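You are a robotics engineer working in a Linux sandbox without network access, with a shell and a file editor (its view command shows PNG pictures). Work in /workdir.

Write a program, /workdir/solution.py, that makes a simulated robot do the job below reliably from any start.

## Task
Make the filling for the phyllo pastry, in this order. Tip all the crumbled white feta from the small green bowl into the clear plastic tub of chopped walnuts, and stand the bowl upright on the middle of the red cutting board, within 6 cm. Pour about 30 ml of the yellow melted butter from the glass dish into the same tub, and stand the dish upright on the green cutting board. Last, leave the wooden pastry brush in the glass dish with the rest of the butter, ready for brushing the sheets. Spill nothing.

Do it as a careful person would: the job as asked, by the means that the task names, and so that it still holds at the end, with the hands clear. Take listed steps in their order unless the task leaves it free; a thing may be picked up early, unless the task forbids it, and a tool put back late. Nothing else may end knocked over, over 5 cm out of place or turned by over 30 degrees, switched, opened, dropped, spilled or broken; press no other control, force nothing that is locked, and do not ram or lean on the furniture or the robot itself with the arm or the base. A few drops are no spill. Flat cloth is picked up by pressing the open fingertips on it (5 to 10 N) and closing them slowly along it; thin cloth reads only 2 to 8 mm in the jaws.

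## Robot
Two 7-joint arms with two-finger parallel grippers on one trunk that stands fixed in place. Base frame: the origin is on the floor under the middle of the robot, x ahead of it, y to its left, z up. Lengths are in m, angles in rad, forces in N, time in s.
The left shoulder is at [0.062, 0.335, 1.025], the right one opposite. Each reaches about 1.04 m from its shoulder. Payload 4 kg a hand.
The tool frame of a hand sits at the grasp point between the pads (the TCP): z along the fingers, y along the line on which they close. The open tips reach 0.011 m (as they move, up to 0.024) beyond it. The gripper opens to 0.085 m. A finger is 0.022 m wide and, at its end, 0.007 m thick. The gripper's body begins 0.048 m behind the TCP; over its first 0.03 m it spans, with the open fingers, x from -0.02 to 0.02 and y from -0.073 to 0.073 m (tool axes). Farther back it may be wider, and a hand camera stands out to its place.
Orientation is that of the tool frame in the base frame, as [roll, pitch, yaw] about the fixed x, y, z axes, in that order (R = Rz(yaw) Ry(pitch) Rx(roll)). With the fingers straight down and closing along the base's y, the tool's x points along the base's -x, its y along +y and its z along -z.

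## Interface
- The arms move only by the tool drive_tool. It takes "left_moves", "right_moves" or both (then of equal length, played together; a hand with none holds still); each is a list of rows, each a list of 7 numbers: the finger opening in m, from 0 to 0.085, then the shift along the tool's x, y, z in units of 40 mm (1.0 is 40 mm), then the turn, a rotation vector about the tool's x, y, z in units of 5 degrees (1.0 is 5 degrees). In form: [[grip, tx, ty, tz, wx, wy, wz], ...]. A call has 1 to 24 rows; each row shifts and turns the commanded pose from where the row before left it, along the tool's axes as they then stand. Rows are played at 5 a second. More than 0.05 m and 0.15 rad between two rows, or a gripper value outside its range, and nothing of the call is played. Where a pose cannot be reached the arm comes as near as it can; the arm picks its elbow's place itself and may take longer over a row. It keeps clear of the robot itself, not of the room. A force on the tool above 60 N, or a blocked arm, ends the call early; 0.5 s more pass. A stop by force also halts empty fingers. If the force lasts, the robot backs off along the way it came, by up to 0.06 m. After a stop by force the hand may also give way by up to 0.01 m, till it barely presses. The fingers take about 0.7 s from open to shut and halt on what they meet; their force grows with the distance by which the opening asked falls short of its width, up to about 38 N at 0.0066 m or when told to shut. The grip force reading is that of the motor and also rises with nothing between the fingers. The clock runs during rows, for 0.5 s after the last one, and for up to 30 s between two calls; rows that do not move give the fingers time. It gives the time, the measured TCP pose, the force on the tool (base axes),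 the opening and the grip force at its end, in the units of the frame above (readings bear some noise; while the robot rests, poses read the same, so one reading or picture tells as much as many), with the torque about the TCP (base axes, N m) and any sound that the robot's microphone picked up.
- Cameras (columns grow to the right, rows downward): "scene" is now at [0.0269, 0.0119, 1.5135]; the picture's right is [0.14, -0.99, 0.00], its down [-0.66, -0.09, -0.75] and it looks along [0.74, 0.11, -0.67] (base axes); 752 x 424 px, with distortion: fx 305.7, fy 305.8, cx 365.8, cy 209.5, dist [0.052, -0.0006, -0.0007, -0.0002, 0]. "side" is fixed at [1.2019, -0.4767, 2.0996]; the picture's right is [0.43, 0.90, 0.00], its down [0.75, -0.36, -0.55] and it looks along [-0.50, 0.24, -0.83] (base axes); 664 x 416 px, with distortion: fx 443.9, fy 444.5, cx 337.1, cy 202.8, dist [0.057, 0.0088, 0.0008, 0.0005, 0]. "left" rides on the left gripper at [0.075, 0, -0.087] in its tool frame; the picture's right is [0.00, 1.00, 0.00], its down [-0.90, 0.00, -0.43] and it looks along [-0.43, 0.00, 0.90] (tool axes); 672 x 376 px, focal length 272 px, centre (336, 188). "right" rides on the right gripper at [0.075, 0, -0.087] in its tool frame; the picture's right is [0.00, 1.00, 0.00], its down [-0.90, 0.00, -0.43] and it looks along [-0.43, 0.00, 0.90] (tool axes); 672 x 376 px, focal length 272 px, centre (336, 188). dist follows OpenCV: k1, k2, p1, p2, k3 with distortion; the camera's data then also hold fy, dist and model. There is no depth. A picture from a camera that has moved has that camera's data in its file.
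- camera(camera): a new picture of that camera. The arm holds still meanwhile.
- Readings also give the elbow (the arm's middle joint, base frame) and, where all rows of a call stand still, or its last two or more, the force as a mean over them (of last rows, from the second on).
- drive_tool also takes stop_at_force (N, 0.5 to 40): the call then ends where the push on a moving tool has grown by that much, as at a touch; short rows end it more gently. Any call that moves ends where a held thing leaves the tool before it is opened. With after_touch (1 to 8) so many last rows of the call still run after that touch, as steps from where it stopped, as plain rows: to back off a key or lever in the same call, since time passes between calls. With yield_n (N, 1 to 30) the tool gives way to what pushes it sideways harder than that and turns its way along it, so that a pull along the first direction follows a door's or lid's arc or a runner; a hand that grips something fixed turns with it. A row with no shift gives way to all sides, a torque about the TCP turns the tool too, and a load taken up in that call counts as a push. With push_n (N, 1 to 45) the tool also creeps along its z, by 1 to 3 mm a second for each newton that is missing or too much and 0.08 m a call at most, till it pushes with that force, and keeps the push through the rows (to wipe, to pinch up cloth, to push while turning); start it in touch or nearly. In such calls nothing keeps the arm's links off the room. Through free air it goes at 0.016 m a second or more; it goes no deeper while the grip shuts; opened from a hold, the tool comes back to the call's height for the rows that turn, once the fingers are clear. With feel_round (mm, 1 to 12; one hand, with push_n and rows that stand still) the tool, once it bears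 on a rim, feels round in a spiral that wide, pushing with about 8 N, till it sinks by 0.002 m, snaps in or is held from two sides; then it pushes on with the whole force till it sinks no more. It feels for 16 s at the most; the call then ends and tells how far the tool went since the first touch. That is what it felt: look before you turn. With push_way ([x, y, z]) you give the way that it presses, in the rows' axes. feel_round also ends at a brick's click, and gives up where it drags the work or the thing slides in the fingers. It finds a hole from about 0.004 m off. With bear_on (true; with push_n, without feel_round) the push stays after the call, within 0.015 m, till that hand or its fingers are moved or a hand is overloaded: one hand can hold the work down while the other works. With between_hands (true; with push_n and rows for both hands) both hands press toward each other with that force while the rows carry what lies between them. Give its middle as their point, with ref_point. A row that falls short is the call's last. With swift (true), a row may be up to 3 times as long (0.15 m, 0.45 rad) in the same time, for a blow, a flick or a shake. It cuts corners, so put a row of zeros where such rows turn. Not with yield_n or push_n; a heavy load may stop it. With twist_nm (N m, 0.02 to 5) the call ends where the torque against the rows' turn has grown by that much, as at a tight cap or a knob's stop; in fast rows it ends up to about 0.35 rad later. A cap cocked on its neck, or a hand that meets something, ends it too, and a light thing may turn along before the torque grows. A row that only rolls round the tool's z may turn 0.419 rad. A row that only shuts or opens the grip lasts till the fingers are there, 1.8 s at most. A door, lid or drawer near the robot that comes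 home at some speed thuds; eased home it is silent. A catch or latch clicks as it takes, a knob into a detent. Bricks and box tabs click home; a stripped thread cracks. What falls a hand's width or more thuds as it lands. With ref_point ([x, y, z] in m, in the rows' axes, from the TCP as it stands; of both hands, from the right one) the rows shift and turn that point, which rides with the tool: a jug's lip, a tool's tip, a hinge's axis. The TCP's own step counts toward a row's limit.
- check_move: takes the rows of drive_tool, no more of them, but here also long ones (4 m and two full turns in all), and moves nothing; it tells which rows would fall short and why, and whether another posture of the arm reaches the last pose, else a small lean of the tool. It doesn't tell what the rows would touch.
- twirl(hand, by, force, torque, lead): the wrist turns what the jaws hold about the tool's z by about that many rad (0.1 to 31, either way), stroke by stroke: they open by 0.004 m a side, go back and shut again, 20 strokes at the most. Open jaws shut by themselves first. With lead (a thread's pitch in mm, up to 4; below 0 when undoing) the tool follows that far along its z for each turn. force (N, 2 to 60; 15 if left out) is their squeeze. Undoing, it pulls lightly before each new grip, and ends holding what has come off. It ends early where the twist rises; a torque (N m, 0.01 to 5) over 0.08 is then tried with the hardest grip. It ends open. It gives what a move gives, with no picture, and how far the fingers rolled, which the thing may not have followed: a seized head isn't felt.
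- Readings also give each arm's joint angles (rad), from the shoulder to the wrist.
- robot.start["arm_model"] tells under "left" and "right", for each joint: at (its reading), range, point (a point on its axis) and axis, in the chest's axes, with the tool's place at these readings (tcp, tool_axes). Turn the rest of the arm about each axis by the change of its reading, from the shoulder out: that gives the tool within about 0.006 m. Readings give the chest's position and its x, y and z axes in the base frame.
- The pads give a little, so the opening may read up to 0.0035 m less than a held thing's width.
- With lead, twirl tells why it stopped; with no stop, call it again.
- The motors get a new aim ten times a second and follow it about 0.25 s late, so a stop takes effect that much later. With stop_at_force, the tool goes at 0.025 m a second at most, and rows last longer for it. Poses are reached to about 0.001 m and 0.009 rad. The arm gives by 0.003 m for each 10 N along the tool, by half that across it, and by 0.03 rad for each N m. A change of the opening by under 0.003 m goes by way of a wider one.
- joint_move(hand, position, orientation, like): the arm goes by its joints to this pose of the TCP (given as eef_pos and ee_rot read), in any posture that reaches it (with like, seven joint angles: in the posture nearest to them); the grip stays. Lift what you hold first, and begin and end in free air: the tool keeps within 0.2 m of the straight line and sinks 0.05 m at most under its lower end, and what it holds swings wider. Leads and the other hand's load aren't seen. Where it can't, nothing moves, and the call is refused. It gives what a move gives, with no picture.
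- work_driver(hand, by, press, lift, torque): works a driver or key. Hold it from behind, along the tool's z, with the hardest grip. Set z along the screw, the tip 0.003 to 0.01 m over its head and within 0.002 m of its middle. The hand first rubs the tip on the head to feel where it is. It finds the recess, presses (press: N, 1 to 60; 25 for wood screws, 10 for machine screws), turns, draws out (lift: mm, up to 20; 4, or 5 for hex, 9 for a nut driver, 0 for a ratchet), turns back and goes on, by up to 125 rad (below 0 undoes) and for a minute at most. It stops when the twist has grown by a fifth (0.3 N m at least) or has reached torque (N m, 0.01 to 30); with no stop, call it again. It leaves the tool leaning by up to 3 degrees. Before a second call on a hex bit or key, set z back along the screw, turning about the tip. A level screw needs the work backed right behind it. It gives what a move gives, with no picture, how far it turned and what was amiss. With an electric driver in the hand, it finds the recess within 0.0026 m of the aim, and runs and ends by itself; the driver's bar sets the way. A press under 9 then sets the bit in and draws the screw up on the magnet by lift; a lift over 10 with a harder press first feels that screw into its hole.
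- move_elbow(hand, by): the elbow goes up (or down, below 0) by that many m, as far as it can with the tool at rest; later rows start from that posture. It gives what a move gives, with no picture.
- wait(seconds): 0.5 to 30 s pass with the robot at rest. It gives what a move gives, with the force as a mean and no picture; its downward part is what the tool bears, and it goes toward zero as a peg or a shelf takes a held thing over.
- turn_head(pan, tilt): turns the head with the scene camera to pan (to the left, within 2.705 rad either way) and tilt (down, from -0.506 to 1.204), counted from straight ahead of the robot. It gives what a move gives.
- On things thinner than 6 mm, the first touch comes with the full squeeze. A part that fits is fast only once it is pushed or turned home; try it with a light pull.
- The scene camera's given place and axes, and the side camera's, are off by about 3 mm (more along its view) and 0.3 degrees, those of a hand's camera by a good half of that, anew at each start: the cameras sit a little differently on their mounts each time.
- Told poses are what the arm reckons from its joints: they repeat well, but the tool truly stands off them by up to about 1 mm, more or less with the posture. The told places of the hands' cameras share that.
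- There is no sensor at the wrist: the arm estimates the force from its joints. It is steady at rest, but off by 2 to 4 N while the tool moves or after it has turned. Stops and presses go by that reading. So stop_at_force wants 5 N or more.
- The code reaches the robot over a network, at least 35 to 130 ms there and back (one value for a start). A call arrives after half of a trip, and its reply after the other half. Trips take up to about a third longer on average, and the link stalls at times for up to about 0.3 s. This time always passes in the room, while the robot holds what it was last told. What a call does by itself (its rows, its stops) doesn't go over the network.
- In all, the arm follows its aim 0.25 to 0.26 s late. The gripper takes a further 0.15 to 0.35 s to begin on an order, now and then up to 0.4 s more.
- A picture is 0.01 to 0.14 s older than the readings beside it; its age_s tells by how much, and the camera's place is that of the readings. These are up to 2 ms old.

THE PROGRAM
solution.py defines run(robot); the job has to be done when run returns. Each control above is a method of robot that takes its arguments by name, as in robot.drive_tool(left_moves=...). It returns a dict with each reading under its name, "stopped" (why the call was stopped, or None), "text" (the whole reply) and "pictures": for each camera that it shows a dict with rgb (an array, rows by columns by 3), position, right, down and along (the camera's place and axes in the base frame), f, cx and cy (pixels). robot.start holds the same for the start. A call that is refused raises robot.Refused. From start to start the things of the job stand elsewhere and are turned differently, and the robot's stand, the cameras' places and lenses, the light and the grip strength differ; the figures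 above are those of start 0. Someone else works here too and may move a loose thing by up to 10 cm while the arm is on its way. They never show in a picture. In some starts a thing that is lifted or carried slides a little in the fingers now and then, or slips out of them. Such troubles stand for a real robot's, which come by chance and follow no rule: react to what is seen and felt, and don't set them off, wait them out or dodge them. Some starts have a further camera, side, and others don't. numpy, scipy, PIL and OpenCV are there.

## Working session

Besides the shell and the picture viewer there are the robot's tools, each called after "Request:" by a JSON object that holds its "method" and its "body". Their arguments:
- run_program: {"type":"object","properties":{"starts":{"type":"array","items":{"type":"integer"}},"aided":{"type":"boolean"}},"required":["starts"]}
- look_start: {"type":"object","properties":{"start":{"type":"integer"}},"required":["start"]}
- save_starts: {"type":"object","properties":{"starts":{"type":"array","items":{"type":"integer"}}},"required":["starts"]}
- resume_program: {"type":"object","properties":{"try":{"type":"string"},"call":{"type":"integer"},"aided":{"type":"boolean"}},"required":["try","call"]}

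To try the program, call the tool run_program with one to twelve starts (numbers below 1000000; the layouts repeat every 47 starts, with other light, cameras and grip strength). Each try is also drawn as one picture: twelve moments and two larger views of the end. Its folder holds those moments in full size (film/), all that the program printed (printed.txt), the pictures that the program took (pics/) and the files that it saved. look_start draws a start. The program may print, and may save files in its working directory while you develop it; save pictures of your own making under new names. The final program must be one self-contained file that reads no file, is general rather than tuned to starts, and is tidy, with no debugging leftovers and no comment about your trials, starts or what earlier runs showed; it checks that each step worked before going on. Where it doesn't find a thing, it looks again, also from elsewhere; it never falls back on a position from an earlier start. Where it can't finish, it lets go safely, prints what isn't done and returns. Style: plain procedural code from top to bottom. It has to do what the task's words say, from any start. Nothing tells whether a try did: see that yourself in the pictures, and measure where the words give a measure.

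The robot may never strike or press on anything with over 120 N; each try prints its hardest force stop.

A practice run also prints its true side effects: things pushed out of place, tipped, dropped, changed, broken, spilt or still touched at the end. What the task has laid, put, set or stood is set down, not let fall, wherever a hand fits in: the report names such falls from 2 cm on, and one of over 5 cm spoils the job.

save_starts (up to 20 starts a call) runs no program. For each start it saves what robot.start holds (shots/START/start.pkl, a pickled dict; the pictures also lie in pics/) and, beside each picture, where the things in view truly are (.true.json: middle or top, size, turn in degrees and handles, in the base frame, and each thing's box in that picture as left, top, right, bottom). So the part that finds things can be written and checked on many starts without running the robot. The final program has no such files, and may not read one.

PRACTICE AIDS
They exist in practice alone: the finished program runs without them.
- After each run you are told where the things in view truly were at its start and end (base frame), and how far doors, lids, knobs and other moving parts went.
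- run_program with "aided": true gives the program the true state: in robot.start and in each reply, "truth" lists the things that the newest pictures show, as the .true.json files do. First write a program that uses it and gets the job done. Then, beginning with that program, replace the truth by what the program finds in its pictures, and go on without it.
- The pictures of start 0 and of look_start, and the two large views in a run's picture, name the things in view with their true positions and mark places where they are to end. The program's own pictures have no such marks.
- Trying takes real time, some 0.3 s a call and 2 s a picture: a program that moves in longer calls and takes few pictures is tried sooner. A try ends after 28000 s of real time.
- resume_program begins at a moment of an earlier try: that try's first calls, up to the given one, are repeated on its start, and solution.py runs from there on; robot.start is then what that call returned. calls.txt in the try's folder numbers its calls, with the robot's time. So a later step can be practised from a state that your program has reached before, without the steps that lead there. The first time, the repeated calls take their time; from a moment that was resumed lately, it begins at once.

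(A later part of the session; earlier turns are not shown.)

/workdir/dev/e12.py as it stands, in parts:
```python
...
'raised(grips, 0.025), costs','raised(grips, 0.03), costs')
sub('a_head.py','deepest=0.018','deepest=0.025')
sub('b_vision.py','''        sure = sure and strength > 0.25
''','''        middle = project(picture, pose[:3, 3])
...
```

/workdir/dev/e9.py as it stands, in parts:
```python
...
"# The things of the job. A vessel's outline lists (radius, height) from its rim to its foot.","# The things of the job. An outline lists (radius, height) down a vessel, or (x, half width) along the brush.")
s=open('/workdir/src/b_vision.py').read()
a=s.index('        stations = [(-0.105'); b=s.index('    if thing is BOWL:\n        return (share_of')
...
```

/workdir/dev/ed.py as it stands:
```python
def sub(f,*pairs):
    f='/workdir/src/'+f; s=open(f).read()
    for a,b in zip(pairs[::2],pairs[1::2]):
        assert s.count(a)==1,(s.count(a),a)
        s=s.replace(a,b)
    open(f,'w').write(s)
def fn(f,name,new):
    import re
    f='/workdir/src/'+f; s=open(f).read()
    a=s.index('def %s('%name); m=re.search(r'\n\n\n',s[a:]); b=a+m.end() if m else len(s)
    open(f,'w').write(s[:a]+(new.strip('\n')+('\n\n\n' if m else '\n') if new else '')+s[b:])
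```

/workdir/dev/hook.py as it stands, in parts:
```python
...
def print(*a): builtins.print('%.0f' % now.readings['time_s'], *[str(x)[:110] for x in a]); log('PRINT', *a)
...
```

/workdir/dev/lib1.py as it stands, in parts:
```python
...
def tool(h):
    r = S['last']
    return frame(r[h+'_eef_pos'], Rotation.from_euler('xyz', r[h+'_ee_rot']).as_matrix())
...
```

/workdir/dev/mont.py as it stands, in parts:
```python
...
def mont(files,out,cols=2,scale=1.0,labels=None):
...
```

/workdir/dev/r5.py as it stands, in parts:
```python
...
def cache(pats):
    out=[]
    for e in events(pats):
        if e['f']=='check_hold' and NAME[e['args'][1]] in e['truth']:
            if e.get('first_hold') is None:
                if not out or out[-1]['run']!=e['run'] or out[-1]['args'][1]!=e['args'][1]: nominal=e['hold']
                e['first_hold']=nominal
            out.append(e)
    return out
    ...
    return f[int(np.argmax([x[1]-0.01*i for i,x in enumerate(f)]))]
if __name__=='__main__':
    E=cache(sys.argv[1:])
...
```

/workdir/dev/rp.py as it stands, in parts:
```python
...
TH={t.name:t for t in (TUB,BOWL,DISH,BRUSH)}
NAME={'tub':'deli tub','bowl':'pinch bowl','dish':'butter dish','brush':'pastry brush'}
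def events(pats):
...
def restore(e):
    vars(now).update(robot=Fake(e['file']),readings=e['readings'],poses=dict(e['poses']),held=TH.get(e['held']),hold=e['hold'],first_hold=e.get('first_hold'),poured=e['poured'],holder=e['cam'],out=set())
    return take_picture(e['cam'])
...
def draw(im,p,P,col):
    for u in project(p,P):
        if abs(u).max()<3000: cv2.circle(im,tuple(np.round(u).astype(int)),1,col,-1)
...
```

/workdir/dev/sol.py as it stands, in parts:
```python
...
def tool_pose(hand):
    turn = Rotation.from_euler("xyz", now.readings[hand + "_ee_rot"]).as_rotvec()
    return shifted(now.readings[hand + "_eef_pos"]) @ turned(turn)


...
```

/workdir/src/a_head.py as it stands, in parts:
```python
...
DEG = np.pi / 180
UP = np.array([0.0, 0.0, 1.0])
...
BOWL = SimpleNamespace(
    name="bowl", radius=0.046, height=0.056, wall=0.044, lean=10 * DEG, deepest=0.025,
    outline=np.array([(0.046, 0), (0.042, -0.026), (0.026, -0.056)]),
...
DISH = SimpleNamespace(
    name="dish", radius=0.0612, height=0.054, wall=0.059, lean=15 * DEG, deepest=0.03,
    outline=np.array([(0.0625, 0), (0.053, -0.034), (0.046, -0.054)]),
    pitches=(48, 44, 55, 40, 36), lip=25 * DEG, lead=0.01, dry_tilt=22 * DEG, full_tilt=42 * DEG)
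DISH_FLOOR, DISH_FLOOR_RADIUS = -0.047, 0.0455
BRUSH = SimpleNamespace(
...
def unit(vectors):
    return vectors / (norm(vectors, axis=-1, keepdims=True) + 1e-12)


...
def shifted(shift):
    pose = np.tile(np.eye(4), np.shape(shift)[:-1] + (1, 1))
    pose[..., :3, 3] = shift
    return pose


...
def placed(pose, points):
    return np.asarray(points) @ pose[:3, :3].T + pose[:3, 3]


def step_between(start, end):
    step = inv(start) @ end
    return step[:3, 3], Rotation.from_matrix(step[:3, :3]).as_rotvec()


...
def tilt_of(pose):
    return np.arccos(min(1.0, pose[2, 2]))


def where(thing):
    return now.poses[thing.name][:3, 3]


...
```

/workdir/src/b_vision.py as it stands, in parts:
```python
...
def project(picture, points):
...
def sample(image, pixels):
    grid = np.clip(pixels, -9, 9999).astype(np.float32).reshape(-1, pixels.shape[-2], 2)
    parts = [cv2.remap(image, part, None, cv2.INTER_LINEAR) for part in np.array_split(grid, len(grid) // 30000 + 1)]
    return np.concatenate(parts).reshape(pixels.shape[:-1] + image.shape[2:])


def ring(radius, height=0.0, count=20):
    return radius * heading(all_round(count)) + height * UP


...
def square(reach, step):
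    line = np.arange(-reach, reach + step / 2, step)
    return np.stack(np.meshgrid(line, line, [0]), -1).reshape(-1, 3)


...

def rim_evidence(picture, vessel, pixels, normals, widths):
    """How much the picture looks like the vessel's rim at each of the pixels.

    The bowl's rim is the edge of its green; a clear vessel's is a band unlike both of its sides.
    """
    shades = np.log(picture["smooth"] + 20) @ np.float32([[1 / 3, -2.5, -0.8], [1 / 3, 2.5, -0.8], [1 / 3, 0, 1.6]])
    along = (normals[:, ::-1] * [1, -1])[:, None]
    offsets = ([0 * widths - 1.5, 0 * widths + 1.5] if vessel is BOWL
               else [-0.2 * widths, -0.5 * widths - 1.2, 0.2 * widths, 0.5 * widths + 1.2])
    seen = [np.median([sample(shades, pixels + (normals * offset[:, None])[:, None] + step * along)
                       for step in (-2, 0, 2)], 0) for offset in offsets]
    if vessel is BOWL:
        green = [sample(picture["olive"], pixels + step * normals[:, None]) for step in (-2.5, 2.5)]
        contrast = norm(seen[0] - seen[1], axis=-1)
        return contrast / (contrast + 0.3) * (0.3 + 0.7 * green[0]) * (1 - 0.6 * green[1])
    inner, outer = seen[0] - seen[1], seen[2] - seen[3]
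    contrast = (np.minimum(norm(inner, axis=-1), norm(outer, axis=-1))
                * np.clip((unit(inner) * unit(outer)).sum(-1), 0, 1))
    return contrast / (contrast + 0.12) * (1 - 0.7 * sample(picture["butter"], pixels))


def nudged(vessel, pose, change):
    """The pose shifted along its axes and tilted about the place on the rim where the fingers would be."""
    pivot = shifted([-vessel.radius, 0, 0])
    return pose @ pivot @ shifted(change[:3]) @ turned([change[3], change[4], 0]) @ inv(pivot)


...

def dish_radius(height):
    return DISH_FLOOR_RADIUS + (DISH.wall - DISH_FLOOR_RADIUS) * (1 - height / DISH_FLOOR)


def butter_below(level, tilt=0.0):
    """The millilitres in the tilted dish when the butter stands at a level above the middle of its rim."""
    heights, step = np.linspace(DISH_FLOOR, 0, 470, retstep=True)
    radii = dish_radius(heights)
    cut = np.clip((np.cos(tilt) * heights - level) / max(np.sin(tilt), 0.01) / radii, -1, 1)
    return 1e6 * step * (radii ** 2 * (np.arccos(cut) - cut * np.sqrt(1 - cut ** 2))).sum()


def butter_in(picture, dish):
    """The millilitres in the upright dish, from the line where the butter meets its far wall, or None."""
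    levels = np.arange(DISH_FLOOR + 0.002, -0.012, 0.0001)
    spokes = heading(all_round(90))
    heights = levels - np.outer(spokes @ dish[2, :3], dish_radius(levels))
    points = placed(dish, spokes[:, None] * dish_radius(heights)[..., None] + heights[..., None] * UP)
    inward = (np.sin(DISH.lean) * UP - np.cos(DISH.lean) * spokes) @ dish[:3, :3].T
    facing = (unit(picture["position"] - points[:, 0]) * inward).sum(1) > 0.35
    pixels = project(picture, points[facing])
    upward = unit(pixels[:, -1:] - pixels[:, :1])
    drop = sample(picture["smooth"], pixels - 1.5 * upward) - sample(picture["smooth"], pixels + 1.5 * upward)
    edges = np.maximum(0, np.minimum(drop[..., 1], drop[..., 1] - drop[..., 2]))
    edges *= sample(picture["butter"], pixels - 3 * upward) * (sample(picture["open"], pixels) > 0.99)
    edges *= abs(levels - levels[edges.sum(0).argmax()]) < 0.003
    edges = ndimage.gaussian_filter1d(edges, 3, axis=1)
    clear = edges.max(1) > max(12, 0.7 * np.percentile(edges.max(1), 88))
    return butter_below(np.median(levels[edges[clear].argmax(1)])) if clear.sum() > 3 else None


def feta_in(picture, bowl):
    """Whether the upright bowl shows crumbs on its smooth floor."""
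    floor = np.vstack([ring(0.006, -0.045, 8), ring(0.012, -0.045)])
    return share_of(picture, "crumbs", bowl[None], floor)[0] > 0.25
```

View /workdir/dev/m1.png

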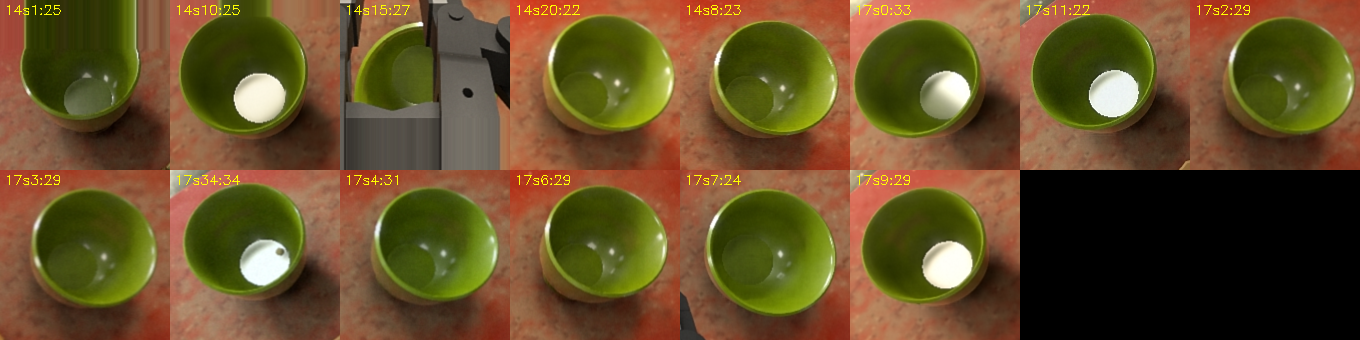

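View /workdir/dev/m2.png

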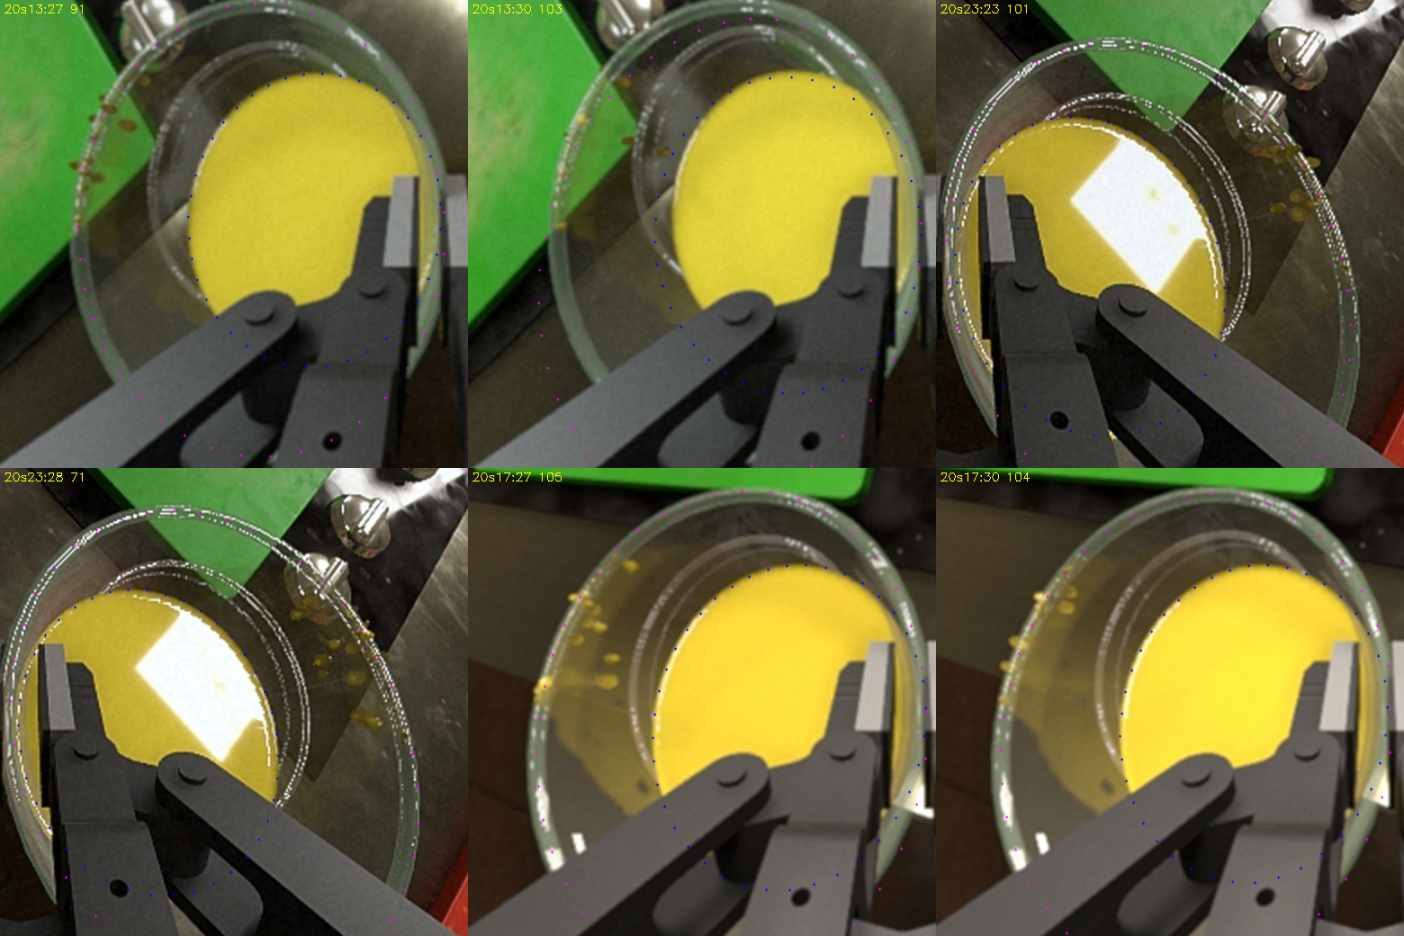

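```bash
cd /workdir/dev; cp -r ../src src_v2; cat > e13.py <<'EOF'
from ed import *
sub('a_head.py','deepest=0.025','deepest=0.019')
fn('b_vision.py','fit_rim','''
def dish_radius(height):
    return DISH.wall + DISH_FLARE * height


def outlines(vessel, pose, level):
    """The vessel's rim and the line where butter meets its wall, if that has a level on its axis."""
    spokes = ring(1, 0, 120)
    lines = [vessel.radius * spokes]
    if level:
        rises = spokes @ pose[2, :3, None]
        heights = (level * pose[2, 2] - DISH.wall * rises) / (pose[2, 2] + DISH_FLARE * rises)
        lines.append(dish_radius(heights) * spokes + heights * UP)
    return placed(pose, lines)


def butter_evidence(picture, pixels, normals):
    """How much the picture looks like the edge of the butter at each of the pixels."""
    outward = normals[:, None]
    drop = sample(picture["smooth"], pixels - 1.5 * outward) - sample(picture["smooth"], pixels + 1.5 * outward)
    edge = np.maximum(0, np.minimum(drop[..., 1], drop[..., 1] - drop[..., 2]))
    return edge / (0.5 * edge + 60) * sample(picture["butter"], pixels - 4 * outward)


def fit_rim(picture, vessel, pose, doubt, level=0.0):
    """Fits the vessel's pose to its rim in the picture, and with it the butter's level if one is given.

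    The doubt is how far the given pose may be off in x, y, z and in its two tilts.
    """
    doubt, chance = np.append(doubt, 0.004 * bool(level)), np.random.default_rng(0)
    for shrink in (1, 0.3):
        pixels = project(picture, outlines(vessel, pose, level))
        normals = unit(np.roll(pixels, -1, 1) - np.roll(pixels, 1, 1))[..., ::-1] * [-1, 1]
        moved = project(picture, [outlines(vessel, nudged(vessel, pose, nudge), level and level + nudge[5])
                                  for nudge in 1e-4 * np.eye(6)])
        slopes = np.moveaxis(((moved - pixels) * normals).sum(-1), 0, -1) / 1e-4
        widths, slopes = P.w * norm(slopes[0, :, :3], axis=1), np.vstack(slopes) * doubt * shrink
        seen = sample(picture["open"], pixels).ravel() > 0.99
        if seen.mean() < 0.2:
            return SimpleNamespace(pose=pose, level=level, strength=0.0)
        span = int(np.clip(2.5 * np.median(norm(slopes[seen], axis=1)) + 4, 6, 60))
        offsets, each = np.arange(-span, span + 0.1, 0.5), np.arange(len(slopes))
        across = pixels[:, :, None] + normals[:, :, None] * offsets[:, None]
        seen = np.vstack(sample(picture["open"], across) > 0.99)
        evidence = [rim_evidence(picture, vessel, across[0], normals[0], widths)]
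        evidence = np.vstack(evidence + [butter_evidence(picture, line, normals[1]) for line in across[1:]]) * seen
        changes = np.zeros((1, 6))
        for scatter, blur in ((1, P.b), (0.4, 3), (0.15, 2), (0.06, 1.5)):
            changes = np.vstack([changes, chance.choice(changes, 2000) + scatter * chance.standard_normal((2000, 6))])
            hits = np.clip(np.round(2 * (changes @ slopes.T + span)).astype(int), 0, len(offsets) - 1)
            scores = ndimage.gaussian_filter1d(np.where(seen, evidence, 0.15), blur, axis=1)[each, hits].mean(1)
            changes = changes[np.argsort(0.003 * shrink * (changes ** 2).sum(1) - scores)[:25]]
        change = changes[0]
        for _ in range(P.n):
            expected = slopes @ change
            pull = evidence ** P.e * np.exp(-0.5 * ((offsets - expected[:, None]) / P.s) ** 2)
            misses = (pull * offsets).sum(1) / (pull.sum(1) + 1e-9) - expected
            hits = np.clip(np.round(2 * (expected + span)).astype(int), 0, len(offsets) - 1)
            weighted = slopes.T * pull.sum(1) ** (1 / P.e) / (1 + misses ** 2)
            change = change + np.linalg.solve(weighted @ slopes + 0.01 * np.eye(6), weighted @ misses)
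        change = change * doubt * shrink
        pose, level = nudged(vessel, pose, change), level + change[5]
    return SimpleNamespace(pose=pose, level=level, strength=evidence[each, hits].sum() / max(30, seen[each, hits].sum()), misses=misses, ev=evidence[each, hits])
''')
s=open('/workdir/src/b_vision.py').read()
a=s.rindex('def dish_radius'); b=s.index('def butter_below'); s=s[:a]+s[b:]
s=s.replace('def rim_evidence','P = SimpleNamespace(w=0.004, b=4, n=4, e=3, s=1.5)\n\n\ndef rim_evidence')
open('/workdir/src/b_vision.py','w').write(s)
sub('a_head.py','DISH_FLOOR, DISH_FLOOR_RADIUS = -0.047, 0.0455','DISH_FLOOR, DISH_FLARE = -0.047, 0.287')
EOF
python3 e13.py; ./build.sh; cat > r8.py <<'EOF'
import os; os.environ['OMP_NUM_THREADS']=os.environ['OPENBLAS_NUM_THREADS']='1'
from rp import *
from r5 import cache
import collections,time,multiprocessing as mp
cv2.setNumThreads(1)
def dishes(pats):
    """events over the tub, with a state number that rises after each tilt"""
    E=[];st=collections.Counter()
    for e in cache(pats):
        if e['args'][1]!='dish' or 'tub' not in e['poses']: continue
        t=e['truth']['butter dish']
        if norm((np.array(t['centre'])-e['poses']['tub'][:3,3])[:2])>0.08: continue
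        e['state']=st[e['run']]; e['dry']=t['tilt']>14; st[e['run']]+=e['dry'] and not e.get('sham'); E.append(e)
    return E
def fit(p,tool,H):
    sl=np.arange(0,0.022,0.007)
    f=[fit_rim(p,DISH,nudged(DISH,tool@shifted([0,0,s])@inv(H),[0,0,0,0,0.03+7*s]),(0.0015,0.004,0.004,0.06,0.06),-0.034) for s in sl]
    return f[np.argmax([x.strength for x in f]-1.5*sl)]
def one(e):
    p=restore(e); t=e['truth']['butter dish']; f=FIT[0](p,tool_pose(e['cam']),e['first_hold']); T=f.pose
    err=1000*(placed(T,[0,0,-0.026])-t['centre'])@np.column_stack([p['right'],p['down'],p['along']])
    return [*err,tilt_of(T)/DEG-t['tilt'],f.strength,butter_below(f.level*T[2,2],tilt_of(T)),e['state'],e['dry']],f
FIT=[fit]
def evaluate(E,show=False):
    with mp.Pool(2) as pool: out=pool.map(one,E)
    A=np.array([o[0] for o in out]); runs=np.array([e['run'] for e in E]); D=[];rep=[];dd=[];first=[];off=[]
    for r in dict.fromkeys(runs):
        a=A[runs==r]; D+=list(a[:,:4]-np.median(a[:,:4],0)); d=[]
        for s in set(a[:,6]):
            u=a[(a[:,6]==s)&(a[:,7]==0),5]; w=a[(a[:,6]==s)&(a[:,7]==1),5]
            if len(u)>1: rep.append(np.ptp(u))
            if len(u) and len(w): d.append(w.mean()-np.median(u))
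        if len(d)>1: dd+=list(np.diff(d))
        off+=d
        if show: print(r[1:].replace('_start','s'),' '.join(('[%.0f]' if x[7] else '%.0f')%x[5] for x in a),end=' | ')
    D=np.array(D); rms=lambda x: np.sqrt(np.mean(np.square(x),0))
    print('\n'*show+'rel',rms(D),abs(D).max(0),'s',(100*np.percentile(A[:,4],[0,50])).round(),'repeat %.1f %.1f'%(rms(rep),max(rep)),'dry-up %.1f+-%.1f'%(np.mean(off),np.std(off)),'dV diff %.1f %.1f'%(rms(dd),abs(np.array(dd)).max()))
    return out
if __name__=='__main__':
    E=dishes(sys.argv[1:]); print(len(E)); t=time.time(); out=evaluate(E,True); print(time.time()-t)
    for k in (dict(e=2,s=2.5,n=12),dict(w=0.005),dict(e=1,s=3.5)):
        vars(sol.P).update(k); print(k); evaluate(E)
EOF
python3 r8.py '014*' '017*' '020*'
```

```text
172
14s1 121 [102] 105 [91] 89 | 14s10 125 [106] 107 [88] 96 | 14s15 141 [104] 119 [103] 113 [98] 109 | 14s20 117 [103] 90 | 14s8 139 [104] 116 | 17s0 119 [109] 97 [87] 92 | 17s11 119 [102] 95 | 17s2 119 [108] 101 [96] 87 | 17s3 120 [102] 103 [89] 94 | 17s34 123 [101] 109 [95] 90 | 17s4 122 [106] 109 [91] 96 | 17s6 121 [100] 108 [92] 95 | 17s7 118 [103] 107 [95] 92 | 17s9 119 [102] 102 [87] 82 | 20s12 120 121 [108] 98 99 [87] 91 92 | 20s13 113 112 114 [103] 89 89 [75] 78 79 [72] 106 101 | 20s14 120 121 [102] 98 98 [87] 89 89 | 20s16 118 118 [101] 94 93 [82] 84 84 | 20s17 124 124 [104] 109 110 [88] 101 101 [79] 92 91 92 | 20s18 121 121 [103] 103 104 [89] 92 92 | 20s19 123 123 [104] 104 104 [87] 92 92 | 20s21 121 121 [104] 100 101 [85] 92 92 | 20s22 120 120 [102] 104 104 [82] 94 94 | 20s23 117 118 [104] 102 95 104 [82] 76 81 76 | 20s24 120 120 [105] 104 104 [84] 92 92 | 20s5 121 121 [104] 101 101 [86] 87 87 | 
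rel [0.5 0.5 1.6 1. ] [ 1.9  3.4 12.6  6.1] s [32. 56.] repeat 1.8 8.2 dry-up -16.4+-5.5 dV diff 5.9 20.4
56.1844687461853
{'e': 2, 's': 2.5, 'n': 12}
rel [0.8 0.4 2.1 1.6] [ 6.7  1.8 17.8 10.5] s [31. 53.] repeat 0.7 2.4 dry-up -16.4+-6.2 dV diff 6.7 21.5
{'w': 0.005}
rel [0.6 0.4 1.7 1. ] [ 3.8  1.4 12.7  7.4] s [43. 59.] repeat 0.5 2.0 dry-up -16.8+-5.2 dV diff 5.7 20.9
{'e': 1, 's': 3.5}
rel [0.8 0.4 1.9 1.5] [ 6.5  1.5 13.6 14.3] s [39. 58.] repeat 3.4 19.8 dry-up -14.9+-5.7 dV diff 5.5 19.7
```

```bash
cd /workdir/dev; cat > t10.py <<'EOF'
from r8 import *
vars(sol.P).update(w=0.005,e=2,s=2.5,n=12)
E=dishes(['014*','017*','020*']); out=evaluate(E)
ims=[];lab=[]; res=collections.defaultdict(list)
for e,(a,f) in zip(E,out):
    side=int(np.sign(e['first_hold'][1,2])); m=np.where(f.ev>0.25,f.misses,np.nan).reshape(2,120)[:,(side*np.arange(120))%120]; res[e['dry']].append(m)
    if abs(a[3])>2.6 or e['id'] in('20s22:21','17s6:23','20s23:27'):
        p=restore(e); im=cv2.resize(bgr(p),None,fx=2,fy=2,interpolation=cv2.INTER_CUBIC); q=dict(p,f=2*p['f'],cx=2*p['cx'],cy=2*p['cy']); q['fy']=2*p.get('fy',p['f'])
        for l in outlines(DISH,f.pose,f.level): draw(im,q,l[::2],(255,0,255))
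        u=project(q,f.pose[:3,3]); ims.append(cv2.getRectSubPix(im,(520,520),(float(u[0]),490.))); lab.append(e['id']+' %.0f %.1f'%(a[5],a[3]))
import warnings; warnings.simplefilter('ignore')
for k,v in res.items(): print(k,np.nanmean(np.array(v).reshape(-1,2,20,6),(0,3)))
print(lab); mont(ims[:8],'m2.png',4,0.75,lab)
EOF
python3 t10.py
```

```text
rel [0.6 0.4 1.7 1. ] [ 3.8  1.4 12.7  7.4] s [43. 59.] repeat 0.5 2.0 dry-up -16.8+-5.2 dV diff 5.7 20.9
False [[ 0.1  0.1  0.1 -0.1 -0.  -0.   0.2  0.3  0.2  0.3 -0.3 -0.1  nan  nan  nan  nan  nan  0.1 -0.2 -0.2]
 [ 0.2  0.  -0.1 -0.  -0.1 -0.3 -0.4 -0.4 -0.5 -0.9  nan -0.2  nan  nan  nan  nan  nan  0.3  0.3  0.3]]
True [[-0.1 -0.1 -0.  -0.  -0.   0.   0.  -0.1 -0.2 -0.4 -0.2 -0.   nan  nan  nan  nan  nan  0.6  0.2 -0.1]
 [-0.2 -0.4 -0.3 -0.   0.3  0.6  0.9  0.3 -0.5 -1.4  nan  nan  nan  nan  nan  nan  nan  nan  0.7  0.2]]
['17s6:23 100 0.1', '20s13:33 67 7.1', '20s13:34 67 6.8', '20s22:21 102 0.7', '20s23:27 76 0.8']
```

View /workdir/dev/m2.png

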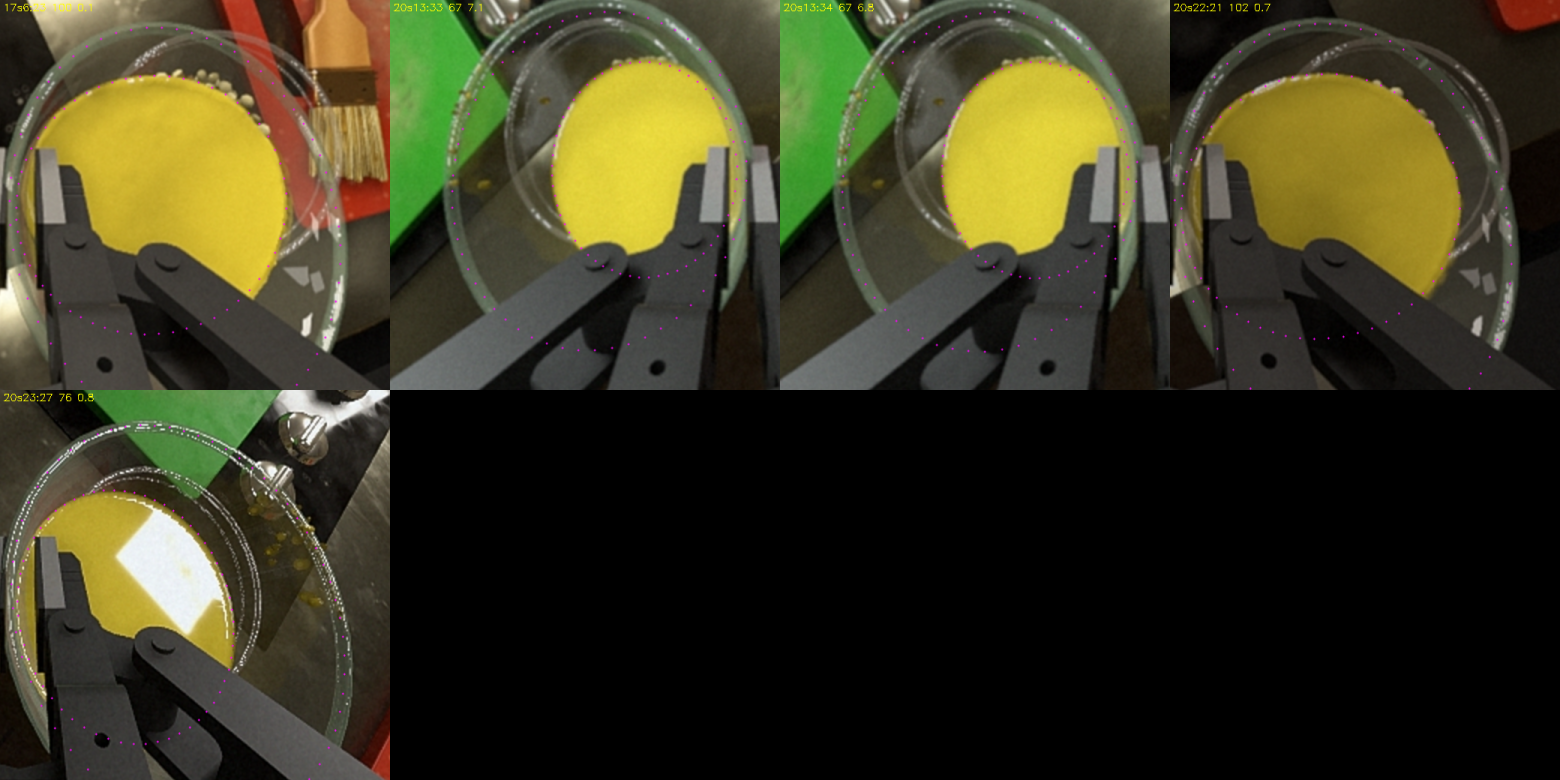

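```bash
cd /workdir/dev; cat > t11.py <<'EOF'
from r8 import *
vars(sol.P).update(w=0.005,e=2,s=2.5,n=8)
E=dishes(['020_start13']); H=None; L=-0.034
for e in E:
    p=restore(e); tool=tool_pose(e['cam']); t=e['truth']['butter dish']; H0=e['first_hold']
    sl=np.arange(0,0.022,0.007); G=[nudged(DISH,tool@shifted([0.25*s,0,s])@inv(H0),[0,0,0,0,0.03+7*s]) for s in sl]+([tool@inv(H)] if H is not None else [])
    F=[fit_rim(p,DISH,g,(0.0015,0.004,0.004,0.06,0.06),L) for g in G]; b=max(F,key=lambda f:f.strength); H=inv(b.pose)@tool; L=b.level
    w=[-DISH.radius,0,0]
    print(e['id'],t['tilt'],' '.join('%.2f/%.0f/%.0f'%(f.strength,tilt_of(f.pose)/DEG,butter_below(f.level*f.pose[2,2],tilt_of(f.pose))) for f in F),1000*(placed(inv(H),w)-placed(inv(H0),w)),step_between(inv(H0),inv(H))[1]/DEG)
print(H0.round(3))
EOF
python3 t11.py
```

```text
20s13:23 5 0.59/5/117 0.60/5/117 0.61/5/117 0.60/5/117 [ 0.9  0.6 10.7] [-8.   3.9  0.4]
20s13:24 5 0.58/5/118 0.58/5/117 0.58/5/117 0.59/5/117 0.59/5/117 [ 1.2  0.6 11.1] [-7.9  3.9  0.6]
20s13:25 5 0.58/5/118 0.59/5/118 0.59/5/117 0.60/5/117 0.60/5/118 [ 1.1  0.7 11.1] [-7.9  3.8  0.6]
20s13:26 22 0.63/22/103 0.63/22/103 0.63/22/103 0.62/22/103 0.63/22/103 [1.2 1.  8.4] [-8.7  4.3  0.3]
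20s13:27 3 0.61/3/88 0.61/3/88 0.61/4/88 0.61/3/92 0.62/3/89 [ 1.2  0.7 12.3] [-10.9   4.7   0.4]
20s13:28 3 0.62/3/88 0.62/3/88 0.62/4/88 0.62/4/88 0.63/3/88 [ 1.2  0.7 12.6] [-10.7   4.6   0.4]
20s13:29 22 0.59/21/75 0.61/21/74 0.60/21/74 0.58/21/75 0.61/21/75 [ 1.4  0.8 11.4] [-11.4   4.9   0.4]
20s13:30 1 0.64/0/79 0.65/0/79 0.64/0/79 0.50/15/97 0.65/0/79 [ 1.1  0.6 12.3] [-11.    4.7   0.3]
20s13:31 1 0.64/0/79 0.64/0/79 0.50/9/97 0.49/15/98 0.64/0/79 [ 0.8  0.7 12.4] [-10.8   4.6   0.1]
20s13:32 18 0.53/16/72 0.54/16/71 0.54/16/71 0.54/16/72 0.53/16/72 [-0.8 -0.1 16.9] [-11.3   3.    0.6]
20s13:33 1 0.44/14/57 0.50/8/67 0.49/8/66 0.49/8/66 0.62/1/51 [ 1.7  0.9 12.9] [-13.    5.6   0.4]
20s13:34 1 0.61/1/51 0.49/7/66 0.49/7/67 0.45/14/70 0.61/1/51 [ 1.7  0.9 12.9] [-13.1   5.6   0.4]
[[-0.2 -1.   0.2 -0.1]
 [-0.7 -0.  -0.7  0. ]
 [ 0.6 -0.3 -0.7 -0. ]
 [ 0.   0.   0.   1. ]]
```

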